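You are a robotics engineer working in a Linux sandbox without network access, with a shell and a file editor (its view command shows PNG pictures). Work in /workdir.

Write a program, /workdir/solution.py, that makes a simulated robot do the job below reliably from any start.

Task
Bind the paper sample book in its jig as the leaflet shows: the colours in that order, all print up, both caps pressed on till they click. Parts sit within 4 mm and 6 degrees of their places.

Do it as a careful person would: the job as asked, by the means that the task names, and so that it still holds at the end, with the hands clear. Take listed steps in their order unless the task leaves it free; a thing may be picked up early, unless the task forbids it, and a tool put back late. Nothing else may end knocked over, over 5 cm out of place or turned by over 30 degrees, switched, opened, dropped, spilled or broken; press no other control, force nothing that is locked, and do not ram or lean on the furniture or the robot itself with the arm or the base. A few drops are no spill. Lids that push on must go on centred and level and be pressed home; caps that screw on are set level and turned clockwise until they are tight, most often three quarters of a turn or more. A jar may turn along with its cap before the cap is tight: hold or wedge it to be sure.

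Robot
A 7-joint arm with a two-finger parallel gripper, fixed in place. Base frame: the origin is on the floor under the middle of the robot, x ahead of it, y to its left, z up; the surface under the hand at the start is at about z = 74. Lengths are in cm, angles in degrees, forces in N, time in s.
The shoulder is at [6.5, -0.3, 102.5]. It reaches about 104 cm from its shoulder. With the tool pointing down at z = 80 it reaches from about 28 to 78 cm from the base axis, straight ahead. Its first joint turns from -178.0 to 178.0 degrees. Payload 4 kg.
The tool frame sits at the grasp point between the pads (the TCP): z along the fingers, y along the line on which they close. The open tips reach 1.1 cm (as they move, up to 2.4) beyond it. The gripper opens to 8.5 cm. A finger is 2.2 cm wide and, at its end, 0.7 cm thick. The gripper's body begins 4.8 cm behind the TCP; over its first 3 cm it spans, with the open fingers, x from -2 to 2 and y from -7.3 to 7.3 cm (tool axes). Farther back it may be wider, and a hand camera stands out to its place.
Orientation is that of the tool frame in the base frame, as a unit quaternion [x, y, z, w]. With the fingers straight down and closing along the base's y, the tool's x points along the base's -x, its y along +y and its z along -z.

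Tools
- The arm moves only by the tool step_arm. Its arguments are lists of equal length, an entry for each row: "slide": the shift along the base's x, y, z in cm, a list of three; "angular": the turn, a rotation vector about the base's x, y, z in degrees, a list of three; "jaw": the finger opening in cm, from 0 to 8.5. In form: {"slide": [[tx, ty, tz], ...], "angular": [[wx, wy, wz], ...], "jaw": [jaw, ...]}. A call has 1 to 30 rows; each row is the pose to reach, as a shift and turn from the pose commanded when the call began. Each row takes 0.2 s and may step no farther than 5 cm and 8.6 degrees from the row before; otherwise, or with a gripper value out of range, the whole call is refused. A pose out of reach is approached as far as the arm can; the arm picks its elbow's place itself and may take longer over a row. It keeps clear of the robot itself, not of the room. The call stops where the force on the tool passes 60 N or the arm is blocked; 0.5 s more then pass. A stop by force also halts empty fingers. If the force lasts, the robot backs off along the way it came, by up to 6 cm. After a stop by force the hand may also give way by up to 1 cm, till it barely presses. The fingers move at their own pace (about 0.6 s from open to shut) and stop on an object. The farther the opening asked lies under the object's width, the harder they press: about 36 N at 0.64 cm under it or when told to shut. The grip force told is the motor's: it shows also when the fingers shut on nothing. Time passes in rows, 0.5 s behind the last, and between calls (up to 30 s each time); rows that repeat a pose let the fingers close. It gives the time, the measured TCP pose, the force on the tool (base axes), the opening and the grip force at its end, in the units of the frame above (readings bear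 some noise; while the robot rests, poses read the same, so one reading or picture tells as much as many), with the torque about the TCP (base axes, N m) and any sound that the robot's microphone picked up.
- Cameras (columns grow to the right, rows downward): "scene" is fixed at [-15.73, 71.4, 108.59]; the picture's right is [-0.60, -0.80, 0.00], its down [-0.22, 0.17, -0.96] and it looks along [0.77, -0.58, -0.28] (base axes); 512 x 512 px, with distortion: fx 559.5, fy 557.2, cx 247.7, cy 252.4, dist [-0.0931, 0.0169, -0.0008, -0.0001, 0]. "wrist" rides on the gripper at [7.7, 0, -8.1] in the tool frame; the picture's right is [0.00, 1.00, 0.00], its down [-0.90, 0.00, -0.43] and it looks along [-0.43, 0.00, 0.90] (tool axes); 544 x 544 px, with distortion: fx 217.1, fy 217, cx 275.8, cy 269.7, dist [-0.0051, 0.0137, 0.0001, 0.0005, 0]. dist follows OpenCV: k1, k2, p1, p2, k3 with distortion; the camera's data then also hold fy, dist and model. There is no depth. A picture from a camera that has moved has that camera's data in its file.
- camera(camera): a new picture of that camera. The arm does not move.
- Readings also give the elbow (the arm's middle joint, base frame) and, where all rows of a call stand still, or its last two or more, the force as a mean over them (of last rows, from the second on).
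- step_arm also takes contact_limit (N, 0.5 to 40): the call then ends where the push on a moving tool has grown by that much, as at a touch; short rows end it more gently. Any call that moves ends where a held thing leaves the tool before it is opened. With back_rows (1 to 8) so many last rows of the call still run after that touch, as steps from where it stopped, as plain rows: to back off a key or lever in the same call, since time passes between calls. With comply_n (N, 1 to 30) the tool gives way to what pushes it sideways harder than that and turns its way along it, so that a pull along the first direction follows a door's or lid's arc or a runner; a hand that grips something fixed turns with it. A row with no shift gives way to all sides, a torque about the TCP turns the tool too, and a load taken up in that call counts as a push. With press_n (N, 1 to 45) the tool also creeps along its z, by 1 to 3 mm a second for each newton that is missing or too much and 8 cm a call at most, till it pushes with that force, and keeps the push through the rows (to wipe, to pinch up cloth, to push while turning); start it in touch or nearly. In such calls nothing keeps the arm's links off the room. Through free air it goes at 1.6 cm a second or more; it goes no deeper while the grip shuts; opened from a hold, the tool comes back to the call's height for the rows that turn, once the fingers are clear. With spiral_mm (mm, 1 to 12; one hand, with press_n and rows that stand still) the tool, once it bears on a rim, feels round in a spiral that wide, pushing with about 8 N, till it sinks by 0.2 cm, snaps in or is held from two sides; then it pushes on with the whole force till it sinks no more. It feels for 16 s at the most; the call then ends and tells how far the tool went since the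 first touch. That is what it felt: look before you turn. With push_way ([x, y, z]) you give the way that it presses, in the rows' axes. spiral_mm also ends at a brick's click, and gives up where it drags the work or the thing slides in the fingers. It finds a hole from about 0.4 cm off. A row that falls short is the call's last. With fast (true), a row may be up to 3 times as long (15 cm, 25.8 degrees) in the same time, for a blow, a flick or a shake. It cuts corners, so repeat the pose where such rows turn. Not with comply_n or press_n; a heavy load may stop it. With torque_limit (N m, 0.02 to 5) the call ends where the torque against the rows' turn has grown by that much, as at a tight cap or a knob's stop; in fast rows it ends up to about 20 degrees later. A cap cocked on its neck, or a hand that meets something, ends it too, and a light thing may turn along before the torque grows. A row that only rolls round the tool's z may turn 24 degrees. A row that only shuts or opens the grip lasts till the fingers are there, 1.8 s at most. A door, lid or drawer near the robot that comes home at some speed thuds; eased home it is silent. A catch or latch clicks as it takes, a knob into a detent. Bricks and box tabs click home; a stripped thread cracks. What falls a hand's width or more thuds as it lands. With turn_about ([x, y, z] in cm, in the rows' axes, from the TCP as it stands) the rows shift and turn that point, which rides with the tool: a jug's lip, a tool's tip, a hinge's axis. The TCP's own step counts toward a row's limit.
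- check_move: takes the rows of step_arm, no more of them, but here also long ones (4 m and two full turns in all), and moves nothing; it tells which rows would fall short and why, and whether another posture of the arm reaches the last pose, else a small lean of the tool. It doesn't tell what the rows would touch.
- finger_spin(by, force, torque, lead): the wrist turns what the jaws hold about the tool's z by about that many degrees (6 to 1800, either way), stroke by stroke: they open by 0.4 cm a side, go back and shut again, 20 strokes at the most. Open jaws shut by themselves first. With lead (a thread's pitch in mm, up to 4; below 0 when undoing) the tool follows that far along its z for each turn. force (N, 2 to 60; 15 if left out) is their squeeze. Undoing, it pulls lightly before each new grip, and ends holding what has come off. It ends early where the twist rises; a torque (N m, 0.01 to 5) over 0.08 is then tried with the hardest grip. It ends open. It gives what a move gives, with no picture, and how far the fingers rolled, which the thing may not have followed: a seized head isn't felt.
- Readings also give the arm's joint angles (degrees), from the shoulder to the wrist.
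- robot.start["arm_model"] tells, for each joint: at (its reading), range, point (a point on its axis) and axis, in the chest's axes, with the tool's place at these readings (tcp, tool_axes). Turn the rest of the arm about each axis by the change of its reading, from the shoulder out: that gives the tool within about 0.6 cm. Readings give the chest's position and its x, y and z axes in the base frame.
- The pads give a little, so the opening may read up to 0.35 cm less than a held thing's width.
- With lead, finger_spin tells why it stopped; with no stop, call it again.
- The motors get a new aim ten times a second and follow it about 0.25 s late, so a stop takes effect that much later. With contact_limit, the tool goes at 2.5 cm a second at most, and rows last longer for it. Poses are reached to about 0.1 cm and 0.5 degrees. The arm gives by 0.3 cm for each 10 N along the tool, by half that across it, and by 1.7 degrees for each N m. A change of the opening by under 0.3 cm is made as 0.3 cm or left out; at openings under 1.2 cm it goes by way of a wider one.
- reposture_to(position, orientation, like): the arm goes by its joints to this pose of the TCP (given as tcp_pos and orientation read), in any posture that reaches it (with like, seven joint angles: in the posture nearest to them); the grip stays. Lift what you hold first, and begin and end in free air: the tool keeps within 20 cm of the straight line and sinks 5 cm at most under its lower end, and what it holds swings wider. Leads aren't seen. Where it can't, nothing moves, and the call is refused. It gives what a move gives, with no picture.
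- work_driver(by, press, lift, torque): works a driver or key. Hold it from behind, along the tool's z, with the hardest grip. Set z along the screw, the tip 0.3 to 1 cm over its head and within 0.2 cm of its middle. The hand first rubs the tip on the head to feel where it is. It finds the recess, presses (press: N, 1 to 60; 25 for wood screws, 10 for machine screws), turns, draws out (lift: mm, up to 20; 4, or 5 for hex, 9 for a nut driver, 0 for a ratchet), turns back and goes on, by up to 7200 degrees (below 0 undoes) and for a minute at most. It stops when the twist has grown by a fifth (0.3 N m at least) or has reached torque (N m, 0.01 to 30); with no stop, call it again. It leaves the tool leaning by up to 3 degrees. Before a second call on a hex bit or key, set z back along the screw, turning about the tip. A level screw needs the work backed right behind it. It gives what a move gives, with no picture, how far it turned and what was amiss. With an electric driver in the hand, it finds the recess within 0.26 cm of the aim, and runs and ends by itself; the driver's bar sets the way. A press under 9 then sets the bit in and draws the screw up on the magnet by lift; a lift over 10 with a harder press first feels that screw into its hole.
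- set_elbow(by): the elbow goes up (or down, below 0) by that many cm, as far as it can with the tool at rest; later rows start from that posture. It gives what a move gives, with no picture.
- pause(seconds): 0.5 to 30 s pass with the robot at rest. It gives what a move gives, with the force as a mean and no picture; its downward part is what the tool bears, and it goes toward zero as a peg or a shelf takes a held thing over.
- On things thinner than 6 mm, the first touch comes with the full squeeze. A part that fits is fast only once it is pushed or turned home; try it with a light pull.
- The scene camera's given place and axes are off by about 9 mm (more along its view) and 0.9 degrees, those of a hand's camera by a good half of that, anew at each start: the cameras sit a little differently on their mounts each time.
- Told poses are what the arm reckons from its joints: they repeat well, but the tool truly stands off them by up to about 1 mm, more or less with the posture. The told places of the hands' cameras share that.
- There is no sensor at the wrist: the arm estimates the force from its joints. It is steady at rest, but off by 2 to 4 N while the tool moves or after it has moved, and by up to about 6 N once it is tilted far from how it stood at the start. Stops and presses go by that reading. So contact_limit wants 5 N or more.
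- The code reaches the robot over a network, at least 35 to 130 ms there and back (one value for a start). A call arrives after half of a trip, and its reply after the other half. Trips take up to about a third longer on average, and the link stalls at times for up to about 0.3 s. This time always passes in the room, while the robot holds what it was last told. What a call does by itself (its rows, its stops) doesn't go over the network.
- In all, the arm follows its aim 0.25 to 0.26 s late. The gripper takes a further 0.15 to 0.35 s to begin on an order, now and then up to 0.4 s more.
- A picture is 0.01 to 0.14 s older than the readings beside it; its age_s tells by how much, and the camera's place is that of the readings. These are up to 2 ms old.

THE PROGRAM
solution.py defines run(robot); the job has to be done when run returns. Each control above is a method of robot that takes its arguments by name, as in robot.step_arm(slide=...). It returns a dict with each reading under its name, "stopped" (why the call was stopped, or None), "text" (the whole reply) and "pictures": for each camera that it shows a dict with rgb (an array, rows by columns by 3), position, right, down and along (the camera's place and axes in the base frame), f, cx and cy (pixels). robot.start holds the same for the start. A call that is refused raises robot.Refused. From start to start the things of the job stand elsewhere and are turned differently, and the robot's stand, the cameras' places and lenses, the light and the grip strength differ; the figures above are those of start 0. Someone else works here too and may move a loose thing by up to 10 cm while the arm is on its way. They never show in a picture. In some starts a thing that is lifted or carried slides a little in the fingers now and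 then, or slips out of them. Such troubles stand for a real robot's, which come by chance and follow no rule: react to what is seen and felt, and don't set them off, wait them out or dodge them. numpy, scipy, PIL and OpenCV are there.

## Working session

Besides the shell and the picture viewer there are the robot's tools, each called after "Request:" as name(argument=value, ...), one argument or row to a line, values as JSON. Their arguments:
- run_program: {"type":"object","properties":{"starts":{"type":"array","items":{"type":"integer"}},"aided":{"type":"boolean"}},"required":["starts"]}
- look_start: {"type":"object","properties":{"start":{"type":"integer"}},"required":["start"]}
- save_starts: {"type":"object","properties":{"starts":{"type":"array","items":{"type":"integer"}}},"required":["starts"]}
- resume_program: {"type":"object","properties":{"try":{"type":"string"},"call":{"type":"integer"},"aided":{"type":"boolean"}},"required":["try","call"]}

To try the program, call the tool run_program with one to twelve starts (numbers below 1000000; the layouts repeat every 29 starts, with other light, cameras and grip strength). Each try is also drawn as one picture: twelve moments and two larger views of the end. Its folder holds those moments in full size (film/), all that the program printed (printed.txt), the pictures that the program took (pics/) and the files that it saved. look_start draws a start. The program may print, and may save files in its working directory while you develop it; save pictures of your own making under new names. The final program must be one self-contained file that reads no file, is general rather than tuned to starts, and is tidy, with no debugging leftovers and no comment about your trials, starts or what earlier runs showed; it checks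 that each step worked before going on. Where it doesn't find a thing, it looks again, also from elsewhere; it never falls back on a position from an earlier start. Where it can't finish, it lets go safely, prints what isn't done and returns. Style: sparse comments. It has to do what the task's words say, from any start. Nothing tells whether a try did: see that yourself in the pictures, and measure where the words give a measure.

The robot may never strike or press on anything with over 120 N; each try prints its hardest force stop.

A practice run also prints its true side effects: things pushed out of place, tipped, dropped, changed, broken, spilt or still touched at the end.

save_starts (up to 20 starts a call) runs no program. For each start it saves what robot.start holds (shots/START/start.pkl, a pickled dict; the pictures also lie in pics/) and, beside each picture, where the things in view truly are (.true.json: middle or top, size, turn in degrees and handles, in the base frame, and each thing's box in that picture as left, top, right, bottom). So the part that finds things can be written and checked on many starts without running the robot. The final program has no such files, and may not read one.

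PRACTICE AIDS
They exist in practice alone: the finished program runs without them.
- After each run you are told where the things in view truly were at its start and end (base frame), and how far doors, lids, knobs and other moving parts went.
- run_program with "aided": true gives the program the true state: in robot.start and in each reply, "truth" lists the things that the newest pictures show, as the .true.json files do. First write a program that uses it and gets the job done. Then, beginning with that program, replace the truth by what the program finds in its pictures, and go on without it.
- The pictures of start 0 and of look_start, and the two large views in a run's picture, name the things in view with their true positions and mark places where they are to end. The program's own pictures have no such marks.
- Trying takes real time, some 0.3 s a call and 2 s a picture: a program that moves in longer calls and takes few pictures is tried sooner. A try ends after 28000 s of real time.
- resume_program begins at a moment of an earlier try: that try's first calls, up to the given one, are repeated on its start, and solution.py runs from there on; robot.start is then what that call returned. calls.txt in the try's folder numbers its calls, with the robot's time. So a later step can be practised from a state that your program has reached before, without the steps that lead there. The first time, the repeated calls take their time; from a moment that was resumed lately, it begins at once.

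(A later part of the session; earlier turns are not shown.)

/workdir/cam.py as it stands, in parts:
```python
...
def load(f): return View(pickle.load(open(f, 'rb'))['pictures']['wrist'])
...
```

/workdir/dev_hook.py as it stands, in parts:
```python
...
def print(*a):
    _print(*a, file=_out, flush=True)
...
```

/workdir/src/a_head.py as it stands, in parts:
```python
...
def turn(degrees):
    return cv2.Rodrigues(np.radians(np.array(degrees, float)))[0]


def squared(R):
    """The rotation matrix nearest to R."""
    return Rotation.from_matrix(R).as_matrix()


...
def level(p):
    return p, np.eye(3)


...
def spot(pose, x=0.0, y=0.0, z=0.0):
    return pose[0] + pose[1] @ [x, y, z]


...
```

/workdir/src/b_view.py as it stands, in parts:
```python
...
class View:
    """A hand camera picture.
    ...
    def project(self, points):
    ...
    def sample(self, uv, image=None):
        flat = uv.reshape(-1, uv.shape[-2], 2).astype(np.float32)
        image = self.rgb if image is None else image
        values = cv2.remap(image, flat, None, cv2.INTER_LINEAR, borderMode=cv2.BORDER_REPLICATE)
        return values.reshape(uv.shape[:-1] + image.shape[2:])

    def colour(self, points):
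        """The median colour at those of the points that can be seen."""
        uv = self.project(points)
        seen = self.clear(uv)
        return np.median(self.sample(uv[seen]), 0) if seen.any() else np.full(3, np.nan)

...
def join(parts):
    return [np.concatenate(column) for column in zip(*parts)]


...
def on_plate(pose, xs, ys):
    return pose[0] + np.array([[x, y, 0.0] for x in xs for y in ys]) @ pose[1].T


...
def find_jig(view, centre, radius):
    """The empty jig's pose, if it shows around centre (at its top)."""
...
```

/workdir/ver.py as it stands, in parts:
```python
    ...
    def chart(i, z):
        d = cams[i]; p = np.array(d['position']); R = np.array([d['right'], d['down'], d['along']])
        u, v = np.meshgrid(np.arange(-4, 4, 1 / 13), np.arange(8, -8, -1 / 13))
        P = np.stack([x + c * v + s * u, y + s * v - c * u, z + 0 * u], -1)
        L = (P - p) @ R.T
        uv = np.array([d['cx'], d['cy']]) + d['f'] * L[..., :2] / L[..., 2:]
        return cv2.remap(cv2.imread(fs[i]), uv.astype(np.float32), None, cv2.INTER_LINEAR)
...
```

View /tmp/v.png

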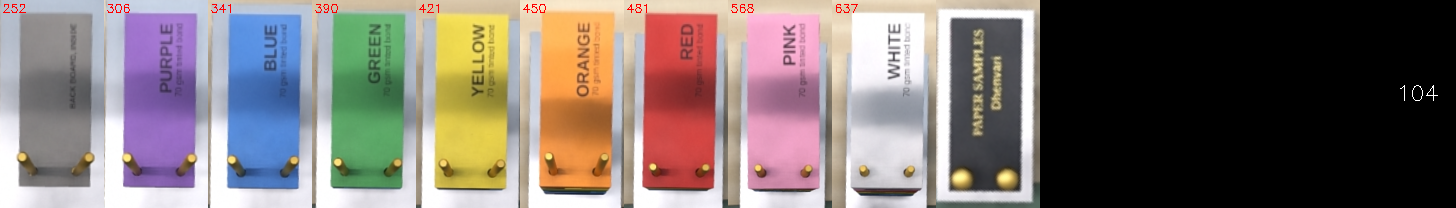

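Request:
run_program(
  starts=[106,107,108,109,110,111,112,113,114,115,116,117],
)

```text
start 106: the program ran to its end; ended at 718 s after 531 calls; force stops 0; side effects: none; picture: runs/036_start106/film.png
truly, at the start (base frame, cm): binding jig middle [42.3, 17.5, 76.3], turned -42.0 degrees; grey punched board middle [26.9, 29.1, 76.0], turned -45.0 degrees; purple sample pad middle [71.1, -1.7, 76.2], turned -45.0 degrees; blue sample pad middle [29.1, 53.8, 76.2], turned -45.0 degrees; green sample pad middle [66.5, 16.3, 76.2], turned -45.0 degrees; yellow sample pad middle [15.6, 40.4, 76.2], turned -45.0 degrees; orange sample pad middle [59.8, 9.6, 76.2], turned -45.0 degrees; red sample pad middle [33.7, 35.8, 76.2], turned -45.0 degrees; pink sample pad middle [77.9, 5.0, 76.2], turned -45.0 degrees; white sample pad middle [22.3, 47.1, 76.2], turned -45.0 degrees; black title board middle [40.4, 42.5, 76.0], turned -45.0 degrees; brass binding post middle [51.7, 3.6, 79.0], turned -45.0 degrees; brass binding post middle [55.9, -0.6, 79.0], turned -45.0 degrees; brass post cap middle [46.2, 3.7, 75.8], turned -146.0 degrees; brass post cap middle [67.2, -14.0, 75.8], turned -108.0 degrees; sample book board middle [46.7, 22.7, 74.9], turned -45.0 degrees
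truly, at the end (base frame, cm): binding jig middle [42.3, 17.5, 76.3], turned -42.0 degrees; grey punched board middle [42.2, 17.5, 77.5], turned -42.0 degrees; purple sample pad middle [42.2, 17.5, 78.0], turned -42.0 degrees; blue sample pad middle [42.2, 17.5, 78.7], turned -43.0 degrees; green sample pad middle [42.2, 17.5, 79.4], turned -43.0 degrees; yellow sample pad middle [42.3, 17.5, 80.1], turned -42.0 degrees; orange sample pad middle [42.2, 17.5, 80.8], turned -42.0 degrees; red sample pad middle [42.2, 17.5, 81.5], turned -43.0 degrees; pink sample pad middle [42.2, 17.5, 82.2], turned -43.0 degrees; white sample pad middle [42.2, 17.5, 82.9], turned -43.0 degrees; black title board middle [42.2, 17.5, 83.4], turned -42.0 degrees; brass post cap middle [39.3, 22.5, 84.3], turned -155.0 degrees; brass post cap middle [37.0, 20.0, 84.4], turned -63.0 degrees; sample book board middle [46.7, 22.7, 74.9], turned -45.0 degrees
The book is bound.

start 107: the program ran to its end; ended at 898 s after 601 calls; force stops 0; side effects: none; picture: runs/036_start107/film.png
truly, at the start (base frame, cm): binding jig middle [46.4, 27.0, 76.3], turned 63.0 degrees; grey punched board middle [30.5, 32.6, 76.0], turned -45.0 degrees; purple sample pad middle [74.7, 1.8, 76.2], turned -45.0 degrees; blue sample pad middle [32.6, 57.3, 76.2], turned -45.0 degrees; green sample pad middle [70.1, 19.9, 76.2], turned -45.0 degrees; yellow sample pad middle [19.2, 43.9, 76.2], turned -45.0 degrees; orange sample pad middle [63.4, 13.2, 76.2], turned -45.0 degrees; red sample pad middle [37.2, 39.3, 76.2], turned -45.0 degrees; pink sample pad middle [81.4, 8.6, 76.2], turned -45.0 degrees; white sample pad middle [25.9, 50.6, 76.2], turned -45.0 degrees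; black title board middle [43.9, 46.0, 76.0], turned -45.0 degrees; brass binding post middle [55.2, 7.1, 79.0], turned -45.0 degrees; brass binding post middle [59.5, 2.9, 79.0], turned -45.0 degrees; brass post cap middle [58.1, -3.9, 75.8], turned -137.0 degrees; brass post cap middle [51.8, 4.8, 75.8], turned 109.0 degrees; sample book board middle [50.3, 26.2, 74.9], turned -45.0 degrees
truly, at the end (base frame, cm): binding jig middle [46.4, 27.0, 76.3], turned 63.0 degrees; grey punched board middle [46.5, 27.0, 77.5], turned 63.0 degrees; purple sample pad middle [46.5, 27.0, 78.0], turned 63.0 degrees; blue sample pad middle [46.4, 27.1, 78.7], turned 63.0 degrees; green sample pad middle [46.4, 27.1, 79.4], turned 63.0 degrees; yellow sample pad middle [46.5, 27.1, 80.1], turned 63.0 degrees; orange sample pad middle [46.5, 27.1, 80.8], turned 63.0 degrees; red sample pad middle [46.5, 27.1, 81.5], turned 63.0 degrees; pink sample pad middle [46.5, 27.1, 82.2], turned 63.0 degrees; white sample pad middle [46.5, 27.1, 82.9], turned 63.0 degrees; black title board middle [46.5, 27.1, 83.4], turned 63.0 degrees; brass post cap middle [45.5, 21.4, 84.3], turned -104.0 degrees; brass post cap middle [42.4, 22.9, 84.3], turned 94.0 degrees; sample book board middle [50.3, 26.2, 74.9], turned -45.0 degrees
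truly, parts that move: brown mailer right inner wall turns from 90 (shut) to 0 (open) degrees: -0 at the start, -0 to -0 on the way, -0 at the end
second cap: the second cap is not where it was
The book is bound.

start 108: the program ran to its end; ended at 985 s after 649 calls; force stops 0; side effects: none; picture: runs/036_start108/film.png
truly, at the start (base frame, cm): binding jig middle [53.5, 17.4, 76.3], turned 58.0 degrees; grey punched board middle [37.5, 32.6, 76.0], turned -45.0 degrees; purple sample pad middle [81.7, 1.8, 76.2], turned -45.0 degrees; blue sample pad middle [39.7, 57.3, 76.2], turned -45.0 degrees; green sample pad middle [77.1, 19.9, 76.2], turned -45.0 degrees; yellow sample pad middle [26.2, 43.9, 76.2], turned -45.0 degrees; orange sample pad middle [70.4, 13.2, 76.2], turned -45.0 degrees; red sample pad middle [44.3, 39.3, 76.2], turned -45.0 degrees; pink sample pad middle [88.5, 8.6, 76.2], turned -45.0 degrees; white sample pad middle [33.0, 50.6, 76.2], turned -45.0 degrees; black title board middle [51.0, 46.0, 76.0], turned -45.0 degrees; brass binding post middle [62.3, 7.1, 79.0], turned -45.0 degrees; brass binding post middle [66.5, 2.9, 79.0], turned -45.0 degrees; brass post cap middle [64.1, 11.2, 75.8], turned -133.0 degrees; brass post cap middle [77.4, -9.1, 75.8], turned 3.0 degrees; sample book board middle [57.3, 26.2, 74.9], turned -45.0 degrees
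truly, at the end (base frame, cm): binding jig middle [53.5, 17.4, 76.3], turned 58.0 degrees; grey punched board middle [53.4, 17.5, 77.5], turned 59.0 degrees; purple sample pad middle [53.4, 17.5, 78.0], turned 59.0 degrees; blue sample pad middle [53.5, 17.4, 78.7], turned 59.0 degrees; green sample pad middle [53.5, 17.4, 79.4], turned 59.0 degrees; yellow sample pad middle [53.4, 17.5, 80.1], turned 59.0 degrees; orange sample pad middle [53.5, 17.5, 80.8], turned 59.0 degrees; red sample pad middle [53.4, 17.5, 81.5], turned 59.0 degrees; pink sample pad middle [53.4, 17.5, 82.2], turned 59.0 degrees; white sample pad middle [53.5, 17.5, 82.9], turned 59.0 degrees; black title board middle [53.5, 17.4, 83.4], turned 59.0 degrees; brass post cap middle [49.1, 13.6, 84.3], turned -166.0 degrees; brass post cap middle [52.0, 11.8, 84.3], turned 24.0 degrees; sample book board middle [57.3, 26.2, 74.9], turned -45.0 degrees
second cap: the second cap is not where it was
The book is bound.

start 109: the program ran to its end; ended at 798 s after 571 calls; force stops 0; side effects: none; picture: runs/036_start109/film.png
truly, at the start (base frame, cm): binding jig middle [56.6, 22.3, 76.3], turned -150.0 degrees; grey punched board middle [41.1, 29.1, 76.0], turned -45.0 degrees; purple sample pad middle [85.3, -1.7, 76.2], turned -45.0 degrees; blue sample pad middle [43.2, 53.8, 76.2], turned -45.0 degrees; green sample pad middle [80.7, 16.3, 76.2], turned -45.0 degrees; yellow sample pad middle [29.8, 40.4, 76.2], turned -45.0 degrees; orange sample pad middle [74.0, 9.6, 76.2], turned -45.0 degrees; red sample pad middle [47.8, 35.8, 76.2], turned -45.0 degrees; pink sample pad middle [92.0, 5.0, 76.2], turned -45.0 degrees; white sample pad middle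 [36.5, 47.1, 76.2], turned -45.0 degrees; black title board middle [54.5, 42.5, 76.0], turned -45.0 degrees; brass binding post middle [65.8, 3.6, 79.0], turned -45.0 degrees; brass binding post middle [70.1, -0.6, 79.0], turned -45.0 degrees; brass post cap middle [84.4, -9.4, 75.8], turned -31.0 degrees; brass post cap middle [60.7, 9.8, 75.8], turned -125.0 degrees; sample book board middle [60.9, 22.7, 74.9], turned -45.0 degrees
truly, at the end (base frame, cm): binding jig middle [56.6, 22.3, 76.3], turned -150.0 degrees; grey punched board middle [56.7, 22.3, 77.5], turned -150.0 degrees; purple sample pad middle [56.7, 22.3, 78.0], turned -150.0 degrees; blue sample pad middle [56.7, 22.4, 78.7], turned -150.0 degrees; green sample pad middle [56.6, 22.4, 79.4], turned -150.0 degrees; yellow sample pad middle [56.7, 22.4, 80.1], turned -150.0 degrees; orange sample pad middle [56.7, 22.4, 80.8], turned -150.0 degrees; red sample pad middle [56.7, 22.4, 81.5], turned -150.0 degrees; pink sample pad middle [56.7, 22.4, 82.2], turned -150.0 degrees; white sample pad middle [56.7, 22.4, 82.9], turned -150.0 degrees; black title board middle [56.7, 22.4, 83.4], turned -150.0 degrees; brass post cap middle [60.6, 26.6, 84.3], turned -44.0 degrees; brass post cap middle [62.3, 23.7, 84.3], turned -157.0 degrees; sample book board middle [60.9, 22.7, 74.9], turned -45.0 degrees
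The book is bound.

start 110: the program ran to its end; ended at 777 s after 550 calls; force stops 0; side effects: none; picture: runs/036_start110/film.png
truly, at the start (base frame, cm): binding jig middle [50.6, 15.4, 76.3], turned -130.0 degrees; grey punched board middle [30.5, 25.5, 76.0], turned -45.0 degrees; purple sample pad middle [74.7, -5.2, 76.2], turned -45.0 degrees; blue sample pad middle [32.6, 50.3, 76.2], turned -45.0 degrees; green sample pad middle [70.1, 12.8, 76.2], turned -45.0 degrees; yellow sample pad middle [19.2, 36.8, 76.2], turned -45.0 degrees; orange sample pad middle [63.4, 6.1, 76.2], turned -45.0 degrees; red sample pad middle [37.2, 32.2, 76.2], turned -45.0 degrees; pink sample pad middle [81.4, 1.5, 76.2], turned -45.0 degrees; white sample pad middle [25.9, 43.6, 76.2], turned -45.0 degrees; black title board middle [43.9, 39.0, 76.0], turned -45.0 degrees; brass binding post middle [55.2, 0.1, 79.0], turned -45.0 degrees; brass binding post middle [59.5, -4.2, 79.0], turned -45.0 degrees; brass post cap middle [55.1, -4.0, 75.8], turned -45.0 degrees; brass post cap middle [65.7, -17.6, 75.8], turned -130.0 degrees; sample book board middle [50.3, 19.2, 74.9], turned -45.0 degrees
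truly, at the end (base frame, cm): binding jig middle [50.6, 15.4, 76.3], turned -130.0 degrees; grey punched board middle [50.7, 15.4, 77.5], turned -130.0 degrees; purple sample pad middle [50.7, 15.5, 78.0], turned -130.0 degrees; blue sample pad middle [50.7, 15.4, 78.7], turned -130.0 degrees; green sample pad middle [50.7, 15.5, 79.4], turned -130.0 degrees; yellow sample pad middle [50.8, 15.4, 80.1], turned -129.0 degrees; orange sample pad middle [50.8, 15.4, 80.8], turned -129.0 degrees; red sample pad middle [50.8, 15.4, 81.5], turned -130.0 degrees; pink sample pad middle [50.8, 15.4, 82.2], turned -130.0 degrees; white sample pad middle [50.8, 15.4, 82.9], turned -130.0 degrees; black title board middle [50.7, 15.5, 83.4], turned -130.0 degrees; brass post cap middle [55.6, 18.6, 84.3], turned -49.0 degrees; brass post cap middle [53.0, 20.8, 84.3], turned -90.0 degrees; sample book board middle [50.3, 19.2, 74.9], turned -45.0 degrees
truly, parts that move: brown mailer right inner wall turns from 90 (shut) to 0 (open) degrees: -0 at the start, -0 to -0 on the way, -0 at the end
yellow: it slipped out of the fingers
The book is bound.

start 111: the program ran to its end; ended at 741 s after 537 calls; force stops 0; side effects: none; picture: runs/036_start111/film.png
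truly, at the start (base frame, cm): binding jig middle [47.7, 20.6, 76.3], turned -115.0 degrees; grey punched board middle [34.0, 29.1, 76.0], turned -45.0 degrees; purple sample pad middle [78.2, -1.7, 76.2], turned -45.0 degrees; blue sample pad middle [36.1, 53.8, 76.2], turned -45.0 degrees; green sample pad middle [73.6, 16.3, 76.2], turned -45.0 degrees; yellow sample pad middle [22.7, 40.4, 76.2], turned -45.0 degrees; orange sample pad middle [66.9, 9.6, 76.2], turned -45.0 degrees; red sample pad middle [40.7, 35.8, 76.2], turned -45.0 degrees; pink sample pad middle [84.9, 5.0, 76.2], turned -45.0 degrees; white sample pad middle [29.4, 47.1, 76.2], turned -45.0 degrees; black title board middle [47.4, 42.5, 76.0], turned -45.0 degrees; brass binding post middle [58.8, 3.6, 79.0], turned -45.0 degrees; brass binding post middle [63.0, -0.6, 79.0], turned -45.0 degrees; brass post cap middle [56.9, 10.3, 75.8], turned 113.0 degrees; brass post cap middle [64.2, 4.9, 75.8], turned 63.0 degrees
truly, at the end (base frame, cm): binding jig middle [47.7, 20.6, 76.3], turned -115.0 degrees; grey punched board middle [47.7, 20.7, 77.5], turned -115.0 degrees; purple sample pad middle [47.7, 20.7, 78.0], turned -115.0 degrees; blue sample pad middle [47.7, 20.7, 78.7], turned -115.0 degrees; green sample pad middle [47.7, 20.6, 79.4], turned -116.0 degrees; yellow sample pad middle [47.7, 20.7, 80.1], turned -115.0 degrees; orange sample pad middle [47.7, 20.7, 80.8], turned -116.0 degrees; red sample pad middle [47.7, 20.7, 81.5], turned -116.0 degrees; pink sample pad middle [47.7, 20.7, 82.2], turned -115.0 degrees; white sample pad middle [47.7, 20.7, 82.9], turned -116.0 degrees; black title board middle [47.7, 20.7, 83.4], turned -116.0 degrees; brass post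 cap middle [51.6, 24.9, 84.3], turned 116.0 degrees; brass post cap middle [48.5, 26.4, 84.3], turned 105.0 degrees; sample book board middle [53.8, 22.7, 74.9], turned -45.0 degrees
The book is bound.

start 112: the program ran to its end; ended at 852 s after 620 calls; force stops 0; side effects: none; picture: runs/036_start112/film.png
truly, at the start (base frame, cm): binding jig middle [62.0, 27.1, 76.3], turned 29.0 degrees; grey punched board middle [34.0, 29.1, 76.0], turned -45.0 degrees; purple sample pad middle [78.2, -1.7, 76.2], turned -45.0 degrees; blue sample pad middle [36.1, 53.8, 76.2], turned -45.0 degrees; green sample pad middle [73.6, 16.3, 76.2], turned -45.0 degrees; yellow sample pad middle [22.7, 40.4, 76.2], turned -45.0 degrees; orange sample pad middle [66.9, 9.6, 76.2], turned -45.0 degrees; red sample pad middle [40.7, 35.8, 76.2], turned -45.0 degrees; pink sample pad middle [84.9, 5.0, 76.2], turned -45.0 degrees; white sample pad middle [29.4, 47.1, 76.2], turned -45.0 degrees; black title board middle [47.4, 42.5, 76.0], turned -45.0 degrees; brass binding post middle [58.8, 3.6, 79.0], turned -45.0 degrees; brass binding post middle [63.0, -0.6, 79.0], turned -45.0 degrees; brass post cap middle [59.5, -4.0, 75.8], turned 139.0 degrees; brass post cap middle [57.8, 13.6, 75.8], turned 124.0 degrees; sample book board middle [53.8, 22.7, 74.9], turned -45.0 degrees
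truly, at the end (base frame, cm): binding jig middle [62.0, 27.1, 76.3], turned 29.0 degrees; grey punched board middle [62.1, 27.1, 77.5], turned 29.0 degrees; purple sample pad middle [62.1, 27.1, 78.0], turned 29.0 degrees; blue sample pad middle [62.1, 27.1, 78.7], turned 29.0 degrees; green sample pad middle [62.1, 27.1, 79.4], turned 29.0 degrees; yellow sample pad middle [62.1, 27.1, 80.1], turned 29.0 degrees; orange sample pad middle [62.2, 27.0, 80.8], turned 28.0 degrees; red sample pad middle [62.2, 27.1, 81.5], turned 29.0 degrees; pink sample pad middle [62.1, 27.2, 82.2], turned 29.0 degrees; white sample pad middle [62.1, 27.1, 82.9], turned 29.0 degrees; black title board middle [62.1, 27.1, 83.4], turned 29.0 degrees; brass post cap middle [58.1, 22.9, 84.3], turned 168.0 degrees; brass post cap middle [56.4, 25.9, 84.3], turned 92.0 degrees; sample book board middle [53.8, 22.7, 74.9], turned -45.0 degrees; sample book leaflet middle [71.4, 54.6, 87.3], turned -38.0 degrees
first post: the post does not stand in its socket
first post: the post does not stand in its socket
The book is bound.

start 113: the program ran to its end; ended at 868 s after 550 calls; force stops 0; side effects: none; picture: runs/036_start113/film.png
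truly, at the start (base frame, cm): binding jig middle [48.9, 14.1, 76.3], turned 52.0 degrees; grey punched board middle [34.0, 22.0, 76.0], turned -45.0 degrees; purple sample pad middle [78.2, -8.8, 76.2], turned -45.0 degrees; blue sample pad middle [36.1, 46.7, 76.2], turned -45.0 degrees; green sample pad middle [73.6, 9.3, 76.2], turned -45.0 degrees; yellow sample pad middle [22.7, 33.3, 76.2], turned -45.0 degrees; orange sample pad middle [66.9, 2.5, 76.2], turned -45.0 degrees; red sample pad middle [40.7, 28.7, 76.2], turned -45.0 degrees; pink sample pad middle [84.9, -2.1, 76.2], turned -45.0 degrees; white sample pad middle [29.4, 40.0, 76.2], turned -45.0 degrees; black title board middle [47.4, 35.4, 76.0], turned -45.0 degrees; brass binding post middle [58.8, -3.5, 79.0], turned -45.0 degrees; brass binding post middle [63.0, -7.7, 79.0], turned -45.0 degrees; brass post cap middle [59.6, -11.0, 75.8], turned -173.0 degrees; brass post cap middle [86.3, 4.9, 75.8], turned 18.0 degrees; address label middle [11.6, 68.9, 81.6], turned -45.0 degrees
truly, at the end (base frame, cm): binding jig middle [48.9, 14.1, 76.3], turned 52.0 degrees; grey punched board middle [48.9, 14.1, 77.5], turned 52.0 degrees; purple sample pad middle [49.0, 14.1, 78.0], turned 52.0 degrees; blue sample pad middle [48.9, 14.1, 78.7], turned 52.0 degrees; green sample pad middle [48.9, 14.1, 79.4], turned 52.0 degrees; yellow sample pad middle [48.9, 14.1, 80.1], turned 52.0 degrees; orange sample pad middle [49.0, 14.1, 80.8], turned 52.0 degrees; red sample pad middle [49.0, 14.1, 81.5], turned 52.0 degrees; pink sample pad middle [49.0, 14.1, 82.2], turned 52.0 degrees; white sample pad middle [49.0, 14.1, 82.9], turned 52.0 degrees; black title board middle [49.0, 14.1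, 83.4], turned 52.0 degrees; brass post cap middle [44.2, 10.8, 84.3], turned -159.0 degrees; brass post cap middle [46.9, 8.7, 84.3], turned -4.0 degrees; sample book board middle [53.8, 15.6, 74.9], turned -45.0 degrees
The book is bound.

start 114: the program ran to its end; ended at 766 s after 542 calls; force stops 0; side effects: none; picture: runs/036_start114/film.png
truly, at the start (base frame, cm): binding jig middle [53.2, 20.2, 76.3], turned -133.0 degrees; grey punched board middle [34.0, 29.1, 76.0], turned -45.0 degrees; purple sample pad middle [78.2, -1.7, 76.2], turned -45.0 degrees; blue sample pad middle [36.1, 53.8, 76.2], turned -45.0 degrees; green sample pad middle [73.6, 16.3, 76.2], turned -45.0 degrees; yellow sample pad middle [22.7, 40.4, 76.2], turned -45.0 degrees; orange sample pad middle [66.9, 9.6, 76.2], turned -45.0 degrees; red sample pad middle [40.7, 35.8, 76.2], turned -45.0 degrees; pink sample pad middle [84.9, 5.0, 76.2], turned -45.0 degrees; white sample pad middle [29.4, 47.1, 76.2], turned -45.0 degrees; black title board middle [47.4, 42.5, 76.0], turned -45.0 degrees; brass binding post middle [58.8, 3.6, 79.0], turned -45.0 degrees; brass binding post middle [63.0, -0.6, 79.0], turned -45.0 degrees; brass post cap middle [57.3, 0.6, 75.8], turned 24.0 degrees; brass post cap middle [69.9, -17.3, 74.6], turned -135.0 degrees; sample book board middle [53.8, 22.7, 74.9], turned -45.0 degrees
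truly, at the end (base frame, cm): binding jig middle [53.2, 20.2, 76.3], turned -133.0 degrees; grey punched board middle [53.3, 20.1, 77.5], turned -133.0 degrees; purple sample pad middle [53.3, 20.1, 78.0], turned -133.0 degrees; blue sample pad middle [53.3, 20.3, 78.7], turned -133.0 degrees; green sample pad middle [53.3, 20.2, 79.4], turned -133.0 degrees; yellow sample pad middle [53.3, 20.2, 80.1], turned -133.0 degrees; orange sample pad middle [53.3, 20.2, 80.8], turned -133.0 degrees; red sample pad middle [53.4, 20.2, 81.5], turned -133.0 degrees; pink sample pad middle [53.4, 20.2, 82.2], turned -132.0 degrees; white sample pad middle [53.4, 20.2, 82.9], turned -133.0 degrees; black title board middle [53.4, 20.2, 83.4], turned -133.0 degrees; brass post cap middle [58.4, 23.1, 84.3], turned -28.0 degrees; brass post cap middle [55.9, 25.4, 84.3], turned -152.0 degrees; sample book board middle [53.8, 22.7, 74.9], turned -45.0 degrees; sample book leaflet middle [73.0, 48.1, 87.3], turned -56.0 degrees
The book is bound.

start 115: the program ran to its end; ended at 136 s after 64 calls; force stops 0; side effects: none; picture: runs/036_start115/film.png
truly, at the start (base frame, cm): binding jig middle [49.9, 10.3, 76.3], turned -50.0 degrees; grey punched board middle [34.0, 22.0, 76.0], turned -45.0 degrees; purple sample pad middle [78.2, -8.8, 76.2], turned -45.0 degrees; blue sample pad middle [36.1, 46.7, 76.2], turned -45.0 degrees; green sample pad middle [73.6, 9.3, 76.2], turned -45.0 degrees; yellow sample pad middle [22.7, 33.3, 76.2], turned -45.0 degrees; orange sample pad middle [66.9, 2.5, 76.2], turned -45.0 degrees; red sample pad middle [40.7, 28.7, 76.2], turned -45.0 degrees; pink sample pad middle [84.9, -2.1, 76.2], turned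 -45.0 degrees; white sample pad middle [29.4, 40.0, 76.2], turned -45.0 degrees; black title board middle [47.4, 35.4, 76.0], turned -45.0 degrees; brass binding post middle [58.8, -3.5, 79.0], turned -45.0 degrees; brass binding post middle [63.0, -7.7, 79.0], turned -45.0 degrees; brass post cap middle [51.8, -5.9, 74.8], turned -43.0 degrees; brass post cap middle [84.9, 6.3, 75.8], turned 21.0 degrees; sample book board middle [53.8, 15.6, 74.9], turned -45.0 degrees
truly, at the end (base frame, cm): binding jig middle [49.9, 10.3, 76.3], turned -50.0 degrees; grey punched board middle [34.0, 22.0, 76.0], turned -45.0 degrees; purple sample pad middle [78.2, -8.8, 76.2], turned -45.0 degrees; blue sample pad middle [36.1, 46.7, 76.2], turned -45.0 degrees; green sample pad middle [73.6, 9.3, 76.2], turned -45.0 degrees; yellow sample pad middle [22.7, 33.3, 76.2], turned -45.0 degrees; orange sample pad middle [66.9, 2.5, 76.2], turned -45.0 degrees; red sample pad middle [40.7, 28.7, 76.2], turned -45.0 degrees; pink sample pad middle [84.9, -2.1, 76.2], turned -45.0 degrees; white sample pad middle [29.4, 40.0, 76.2], turned -45.0 degrees; black title board middle [47.4, 35.4, 76.0], turned -45.0 degrees; brass binding post middle [58.8, -3.5, 79.0], turned -45.0 degrees; brass binding post middle [63.0, -7.7, 79.0], turned -45.0 degrees; brass post cap middle [51.8, -5.9, 74.8], turned -43.0 degrees; brass post cap middle [84.9, 6.3, 75.8], turned 21.0 degrees; sample book board middle [53.8, 15.6, 74.9], turned -45.0 degrees
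truly, parts that move: brown mailer right inner wall turns from 90 (shut) to 0 (open) degrees: -0 at the start, -0 to -0 on the way, -0 at the end
Gave up: the jig is not to be found. Not done: first post, second post, grey, purple, blue, green, yellow, orange, red, pink, white, black, first cap, second cap.

start 116: the program ran to its end; ended at 790 s after 582 calls; force stops 0; side effects: none; picture: runs/036_start116/film.png
truly, at the start (base frame, cm): binding jig middle [53.5, 16.7, 76.3], turned -96.0 degrees; grey punched board middle [37.5, 25.5, 76.0], turned -45.0 degrees; purple sample pad middle [81.7, -5.2, 76.2], turned -45.0 degrees; blue sample pad middle [39.7, 50.3, 76.2], turned -45.0 degrees; green sample pad middle [77.1, 12.8, 76.2], turned -45.0 degrees; yellow sample pad middle [26.2, 36.8, 76.2], turned -45.0 degrees; orange sample pad middle [70.4, 6.1, 76.2], turned -45.0 degrees; red sample pad middle [44.3, 32.2, 76.2], turned -45.0 degrees; pink sample pad middle [88.5, 1.5, 76.2], turned -45.0 degrees; white sample pad middle [33.0, 43.6, 76.2], turned -45.0 degrees; black title board middle [51.0, 39.0, 76.0], turned -45.0 degrees; brass binding post middle [62.3, 0.1, 79.0], turned -45.0 degrees; brass binding post middle [66.5, -4.2, 79.0], turned -45.0 degrees; brass post cap middle [74.1, -21.8, 74.6], turned -100.0 degrees; brass post cap middle [67.0, 0.0, 75.8], turned 2.0 degrees; sample book board middle [57.3, 19.2, 74.9], turned -45.0 degrees
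truly, at the end (base frame, cm): binding jig middle [53.5, 16.7, 76.3], turned -96.0 degrees; grey punched board middle [53.4, 16.7, 77.5], turned -97.0 degrees; purple sample pad middle [53.5, 16.7, 78.0], turned -97.0 degrees; blue sample pad middle [53.5, 16.7, 78.7], turned -97.0 degrees; green sample pad middle [53.5, 16.7, 79.4], turned -97.0 degrees; yellow sample pad middle [53.5, 16.7, 80.1], turned -97.0 degrees; orange sample pad middle [53.5, 16.7, 80.8], turned -97.0 degrees; red sample pad middle [53.5, 16.7, 81.5], turned -97.0 degrees; pink sample pad middle [53.5, 16.8, 82.2], turned -97.0 degrees; white sample pad middle [53.5, 16.7, 82.9], turned -97.0 degrees; black title board middle [53.5, 16.8, 83.4], turned -97.0 degrees; brass post cap middle [52.4, 22.4, 84.3], turned -117.0 degrees; brass post cap middle [55.8, 22.0, 84.3], turned -19.0 degrees; sample book board middle [57.3, 19.2, 74.9], turned -45.0 degrees
pink: the pink is not where it was
The book is bound.

start 117: the program ran to its end; ended at 970 s after 660 calls; force stops 0; side effects: none; picture: runs/036_start117/film.png
truly, at the start (base frame, cm): binding jig middle [68.2, 18.9, 76.3], turned -137.0 degrees; grey punched board middle [41.1, 22.0, 76.0], turned -45.0 degrees; purple sample pad middle [85.3, -8.8, 76.2], turned -45.0 degrees; blue sample pad middle [43.2, 46.7, 76.2], turned -45.0 degrees; green sample pad middle [80.7, 9.3, 76.2], turned -45.0 degrees; yellow sample pad middle [29.8, 33.3, 76.2], turned -45.0 degrees; orange sample pad middle [74.0, 2.5, 76.2], turned -45.0 degrees; red sample pad middle [47.8, 28.7, 76.2], turned -45.0 degrees; pink sample pad middle [92.0, -2.1, 76.2], turned -45.0 degrees; white sample pad middle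 [36.5, 40.0, 76.2], turned -45.0 degrees; black title board middle [54.5, 35.4, 76.0], turned -45.0 degrees; brass binding post middle [65.8, -3.5, 79.0], turned -45.0 degrees; brass binding post middle [70.1, -7.7, 79.0], turned -45.0 degrees; brass post cap middle [77.7, -17.6, 75.8], turned 138.0 degrees; brass post cap middle [75.2, -6.3, 75.8], turned 166.0 degrees; address label middle [18.7, 68.9, 81.6], turned -45.0 degrees
truly, at the end (base frame, cm): binding jig middle [68.2, 18.9, 76.3], turned -137.0 degrees; grey punched board middle [68.2, 18.9, 77.5], turned -137.0 degrees; purple sample pad middle [68.3, 18.9, 78.0], turned -137.0 degrees; blue sample pad middle [68.3, 18.9, 78.7], turned -137.0 degrees; green sample pad middle [68.3, 18.9, 79.4], turned -137.0 degrees; yellow sample pad middle [68.4, 18.9, 80.1], turned -137.0 degrees; orange sample pad middle [68.4, 18.9, 80.8], turned -137.0 degrees; red sample pad middle [68.3, 19.0, 81.5], turned -138.0 degrees; pink sample pad middle [68.4, 18.9, 82.2], turned -137.0 degrees; white sample pad middle [68.3, 19.0, 82.9], turned -137.0 degrees; black title board middle [68.3, 19.0, 83.4], turned -137.0 degrees; brass post cap middle [71.2, 24.0, 84.3], turned 172.0 degrees; brass post cap middle [73.5, 21.5, 84.3], turned -156.0 degrees; sample book board middle [60.9, 15.6, 74.9], turned -45.0 degrees; sample book leaflet middle [92.1, 37.7, 87.3], turned -43.0 degrees
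second cap: it slipped out of the fingers
The book is bound.
```

```bash
cd /workdir && ls runs/036_start115/pics | grep png | tr '\n' ' '; python3 - <<'EOF'
from PIL import Image
import glob
fs=sorted(glob.glob('runs/036_start115/pics/*_wrist.png'))
sel=[fs[i] for i in (3,4,7,8,-4,-3,-2,-1)]
out=Image.new('RGB',(4*360,2*360))
for k,f in enumerate(sel): out.paste(Image.open(f).resize((360,360),Image.LANCZOS),(k%4*360,k//4*360))
out.save('/tmp/w.png')
EOF
```

```text
000_scene.png 000_wrist.png 004_wrist.png 007_wrist.png 009_wrist.png 011_wrist.png 014_wrist.png 016_wrist.png 018_wrist.png 021_wrist.png 023_wrist.png 026_wrist.png 029_wrist.png 033_wrist.png 035_wrist.png 038_wrist.png 040_wrist.png 043_wrist.png 046_wrist.png 050_wrist.png 052_wrist.png 056_wrist.png 059_wrist.png 061_wrist.png 065_wrist.png 067_wrist.png 070_wrist.png 074_wrist.png 076_wrist.png 079_wrist.png 
```

View /tmp/w.png

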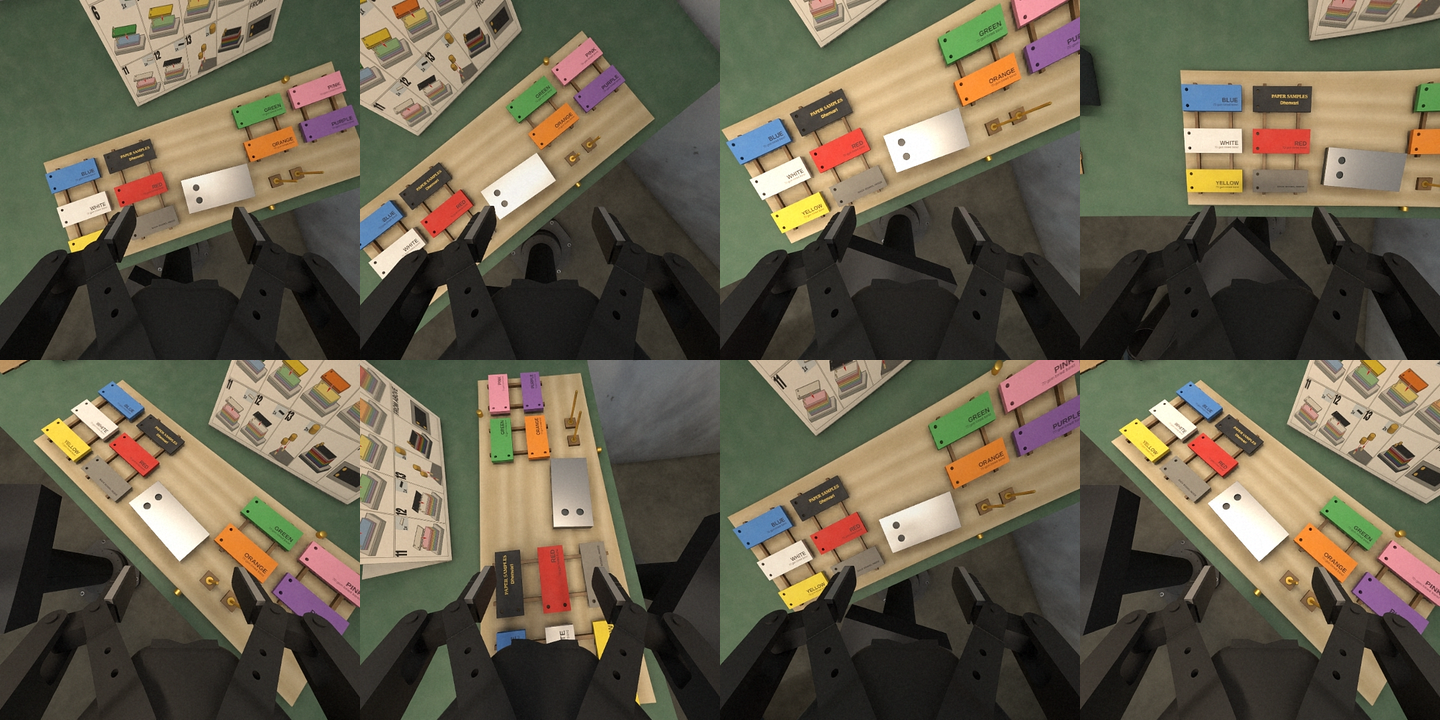

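```bash
cd /workdir && cat > off.py <<'EOF'
"""Offline helpers: views of an unaided run's pictures."""
import glob, json, numpy as np, types, sys
from PIL import Image
S = types.ModuleType('S'); sys.modules['S'] = S
exec(compile(''.join(open(f).read() for f in sorted(glob.glob('/workdir/src/[a-y]_*.py'))), 'S', 'exec'), S.__dict__)
S.say = print
np.set_printoptions(precision=2, suppress=True, linewidth=200)
CAM = np.array([[0, 1, 0], [-0.9004, 0, -0.435], [-0.435, 0, 0.9004]]).T
def pics(run):
    return sorted(glob.glob(f'/workdir/runs/{run}/pics/*_wrist.png'), key=lambda f: int(f.split('/')[-1].split('_')[0]))
def view(f, opening=8.5, lens=np.zeros(9)):
    d = json.load(open(f[:-3] + 'json')); d['rgb'] = np.array(Image.open(f).convert('RGB'))
    R = S.squared(np.array([d['right'], d['down'], d['along']]).T @ CAM.T)
    return S.View(d, lens, (np.array(d['position']) - R @ S.CAMERA_AT, R), opening)
EOF
python3 - <<'EOF'
from off import *
vs=[view(f) for f in pics('036_start115')[1:]]
jig=(np.array([49.9,10.3,77.4]), S.turn([0,0,130]))
for v in vs[:9]+vs[-3:]:
    top=v.sample(v.project(S.on_plate(jig, np.linspace(-7.5,3.5,8), np.linspace(-3,3,5))))
    wood=v.colour(S.on_plate((np.array([58,20,75.2]),np.eye(3)),np.linspace(-3,3,5),np.linspace(-3,3,5)))
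    print(np.median(top,0), 'B/R',np.percentile(top[:,2]/top[:,0],[15,50]), 'wood',wood, round(wood[2]/wood[0],2), S.find_jig(v, np.array([53.8,15.6,77.4]),32) is not None)
EOF
```

```text
[130.53 128.03 122.3 ] B/R [0.87 0.92] wood [198.86 170.04 127.15] 0.64 False
[144.05 137.71 128.22] B/R [0.87 0.89] wood [188.51 163.52 122.86] 0.65 False
[210.79 194.04 175.53] B/R [0.83 0.84] wood [188.2  161.85 121.89] 0.65 False
[245.54 241.4  232.31] B/R [0.9  0.94] wood [189.36 162.2  121.58] 0.64 False
[222.89 208.25 190.62] B/R [0.84 0.85] wood [216.16 185.28 140.21] 0.65 False
[220.15 207.34 189.01] B/R [0.85 0.86] wood [202.11 172.88 129.66] 0.64 False
[252.13 245.07 223.92] B/R [0.85 0.88] wood [218.91 187.91 140.66] 0.64 False
[144.32 137.77 130.78] B/R [0.88 0.9 ] wood [193.13 166.27 124.13] 0.64 False
[140.   135.75 129.62] B/R [0.92 0.93] wood [211.94 182.88 138.3 ] 0.65 False
[152.23 144.03 134.67] B/R [0.86 0.88] wood [191.93 164.72 126.  ] 0.66 False
[220.93 204.82 184.77] B/R [0.83 0.84] wood [185.75 158.89 120.51] 0.65 False
[254.8  254.04 250.67] B/R [0.86 0.98] wood [216.5  186.37 139.12] 0.64 True
```

```bash
cd /workdir && cat > cast.py <<'EOF'
from off import *
import re, os
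seen={}
for d in sorted(glob.glob('runs/*_start*')):
    s=int(d.split('start')[1])
    fs=pics(os.path.basename(d))
    if s in seen or len(fs)<25: continue
    try: vs=[view(f) for f in fs[1:10]]
    except FileNotFoundError: continue
    px=np.vstack([v.rgb[20:300:3,::3].reshape(-1,3) for v in vs])
    L=np.log(px+1); a,b=L[:,0]-L[:,1],L[:,2]-L[:,1]
    ok=(px.max(1)<250)&(px[:,1]>90)&(a>0.0)&(a<0.3)&(b<-0.06)&(b>-0.45)
    H,ea,eb=np.histogram2d(a[ok],b[ok],bins=(30,39),range=((0,.3),(-.45,-.06)))
    from scipy.ndimage import gaussian_filter
    i,j=np.unravel_index(gaussian_filter(H,1).argmax(),H.shape)
    m=ok&(abs(a-ea[i]-.005)<.03)&(abs(b-eb[j]-.005)<.03)
    seen[s]=(np.median(a[m]),np.median(b[m]),np.median(px[m,1]),m.mean())
for s,v in sorted(seen.items(), key=lambda kv: kv[1][1]-kv[1][0]): print(s, np.round(v,2), 'B/R %.2f'%np.exp(v[1]-v[0]), end=' | ')
EOF
python3 cast.py; ls shots | wc -l
```

```text
115 [  0.16  -0.3  161.     0.15] B/R 0.64 | 2 [  0.14  -0.26 153.     0.16] B/R 0.67 | 7 [  0.15  -0.25 161.     0.17] B/R 0.67 | 117 [  0.16  -0.23 195.     0.06] B/R 0.68 | 1 [  0.11  -0.26 156.     0.21] B/R 0.69 | 3 [  0.12  -0.24 180.     0.42] B/R 0.69 | 5 [  0.13  -0.23 177.     0.15] B/R 0.70 | 102 [  0.12  -0.24 159.     0.2 ] B/R 0.70 | 26 [  0.12  -0.24 194.     0.16] B/R 0.70 | 11 [  0.11  -0.23 187.     0.21] B/R 0.71 | 6 [  0.12  -0.22 163.     0.21] B/R 0.71 | 39 [  0.13  -0.2  138.     0.2 ] B/R 0.71 | 20 [  0.11  -0.22 160.     0.21] B/R 0.71 | 67 [  0.12  -0.22 182.     0.21] B/R 0.72 | 100 [  0.11  -0.23 175.     0.17] B/R 0.72 | 114 [  0.11  -0.22 163.     0.18] B/R 0.72 | 107 [  0.1   -0.22 167.     0.19] B/R 0.72 | 106 [  0.12  -0.21 186.     0.17] B/R 0.72 | 109 [  0.11  -0.21 189.     0.21] B/R 0.72 | 111 [  0.13  -0.2  177.     0.2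 ] B/R 0.72 | 32 [  0.1   -0.22 148.     0.17] B/R 0.73 | 108 [  0.1   -0.22 185.     0.22] B/R 0.73 | 23 [  0.12  -0.19 159.     0.18] B/R 0.73 | 19 [  0.09  -0.23 144.     0.19] B/R 0.73 | 43 [  0.13  -0.19 202.     0.17] B/R 0.73 | 12 [  0.12  -0.19 202.     0.1 ] B/R 0.74 | 72 [  0.1   -0.21 173.     0.2 ] B/R 0.74 | 14 [  0.09  -0.21 152.     0.18] B/R 0.74 | 112 [  0.1   -0.2  163.     0.21] B/R 0.74 | 101 [  0.1   -0.21 176.     0.21] B/R 0.74 | 16 [  0.1   -0.2  154.     0.18] B/R 0.74 | 8 [  0.1   -0.2  173.     0.26] B/R 0.74 | 113 [  0.07  -0.22 181.     0.18] B/R 0.74 | 22 [  0.09  -0.2  178.     0.21] B/R 0.75 | 33 [  0.08  -0.21 184.     0.21] B/R 0.75 | 103 [  0.09  -0.2  175.     0.23] B/R 0.75 | 105 [  0.14  -0.14 192.     0.19] B/R 0.76 | 17 [  0.09  -0.19 195.     0.23] B/R 0.76 | 27 [  0.09  -0.19 137.     0.17] B/R 0.76 | 81 [  0.09  -0.19 190.     0.18] B/R 0.76 | 24 [  0.07  -0.19 186.     0.18] B/R 0.77 | 78 [  0.09  -0.17 187.     0.21] B/R 0.77 | 15 [  0.1   -0.16 171.     0.2 ] B/R 0.77 | 21 [  0.08  -0.17 167.     0.19] B/R 0.77 | 9 [  0.08  -0.17 152.     0.18] B/R 0.77 | 36 [  0.11  -0.15 187.     0.2 ] B/R 0.77 | 13 [  0.08  -0.18 138.     0.13] B/R 0.78 | 28 [  0.08  -0.17 167.     0.17] B/R 0.78 | 61 [  0.06  -0.18 168.     0.22] B/R 0.78 | 116 [  0.09  -0.16 202.     0.18] B/R 0.78 | 50 [  0.08  -0.17 201.     0.19] B/R 0.78 | 25 [  0.06  -0.19 146.     0.17] B/R 0.78 | 64 [  0.08  -0.16 165.     0.18] B/R 0.79 | 0 [  0.09  -0.14 193.     0.21] B/R 0.79 | 104 [  0.08  -0.14 198.     0.2 ] B/R 0.80 | 10 [  0.03  -0.16 190.     0.24] B/R 0.83 | 37 [  0.03  -0.16 184.     0.23] B/R 0.83 | 18 [  0.07  -0.11 189.     0.24] B/R 0.84 | 110 [  0.05  -0.11 191.     0.2 ] B/R 0.85 | 70 [  0.01  -0.15 162.     0.1 ] B/R 0.85 | 4 [  0.04  -0.11 147.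     0.21] B/R 0.86 | 75 [  0.03  -0.11 209.     0.2 ] B/R 0.86 | 33
```

```bash
cd /workdir && cat > cast2.py <<'EOF'
from off import *
import re, os
def balance(views, pct):
    colours = []
    for view in views:
        places, rgb, seen = view.chart(S.level(S.BENCH_Z * S.UP), 70, 1)
        seen &= (np.hypot(places[..., 0], places[..., 1]) < 70) & ((places - view.p) @ view.R[:, 2] > 10)
        colours.append(rgb[seen])
    c = np.vstack(colours)
    c = c[(c[:, 0] > np.percentile(c[:, 0], pct)) & (c.max(1) < 250)]
    return np.median(np.log((c + 1) / (c[:, 1:2] + 1)), 0)[[0, 2]], len(c)
seen={}
for d in sorted(glob.glob('runs/*_start*')):
    s=int(d.split('start')[1])
    fs=pics(os.path.basename(d))
    if s in seen or len(fs)<25 or int(d[5:8])<14: continue
    try: vs=[view(f) for f in fs[1:10]]
    except FileNotFoundError: continue
    if abs(vs[0].p[2]-114)>1 or abs(vs[8].p[2]-110)>1: continue
    px=np.vstack([v.rgb[20:300:3,::3].reshape(-1,3) for v in vs])
    L=np.log(px+1); a,b=L[:,0]-L[:,1],L[:,2]-L[:,1]
    ok=(px.max(1)<250)&(px[:,1]>90)&(a>0.0)&(a<0.3)&(b<-0.06)&(b>-0.45)
    H,ea,eb=np.histogram2d(a[ok],b[ok],bins=(30,39),range=((0,.3),(-.45,-.06)))
    from scipy.ndimage import gaussian_filter
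    i,j=np.unravel_index(gaussian_filter(H,1).argmax(),H.shape)
    m=ok&(abs(a-ea[i]-.005)<.03)&(abs(b-eb[j]-.005)<.03)
    mode=np.array([np.median(a[m]),np.median(b[m])])
    seen[s]=[mode]+[balance(vs,p)[0]-mode for p in (60,70,80)]
A=np.array(list(seen.values())); print(len(A), 'mean mode', A[:,0].mean(0), 'sd', A[:,0].std(0))
for k in (1,2,3): print(np.round(A[:,k].mean(0),3), np.round(A[:,k].std(0),3), np.round(np.abs(A[:,k]).max(0),3), list(seen)[np.abs(A[:,k]).max(1).argmax()])
print(np.log(S.WOOD))
EOF
python3 cast2.py
```

```text
38 mean mode [ 0.1  -0.19] sd [0.03 0.04]
[-0.    0.01] [0. 0.] [0.01 0.02] 70
[-0.    0.01] [0. 0.] [0.01 0.02] 70
[nan nan] [nan nan] [nan nan] 117
[ 0.11  0.   -0.19]
numpy/_core/fromnumeric.py:3860: RuntimeWarning: Mean of empty slice.
  return _methods._mean(a, axis=axis, dtype=dtype,
numpy/_core/_methods.py:136: RuntimeWarning: invalid value encountered in divide
  ret = um.true_divide(
```

```bash
cd /workdir && python3 - <<'EOF'
from off import *
import cv2
fs=pics('036_start112')
jig=(np.array([62.0,27.1,77.4]), S.turn([0,0,29+180]))
tiles=[]
for f in fs[20:62]:
    v=view(f)
    uv=v.project(S.spot(jig,5.55,0,2))
    if np.linalg.norm(v.p-jig[0])<32 and (uv>60).all() and (uv<480).all():
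        t=cv2.getRectSubPix(cv2.imread(f),(120,120),(float(uv[0]),float(uv[1])))
        t=cv2.resize(t,(200,200),interpolation=cv2.INTER_CUBIC); cv2.putText(t,f.split('/')[-1][:3],(2,14),0,0.5,(0,0,255)); tiles.append(t)
print(len(tiles))
tiles=tiles[:28]; tiles+= [tiles[0]*0]*(-len(tiles)%7)
cv2.imwrite('/tmp/w.png',np.vstack([np.hstack(tiles[i:i+7]) for i in range(0,len(tiles),7)]))
EOF
```

```text
30
```

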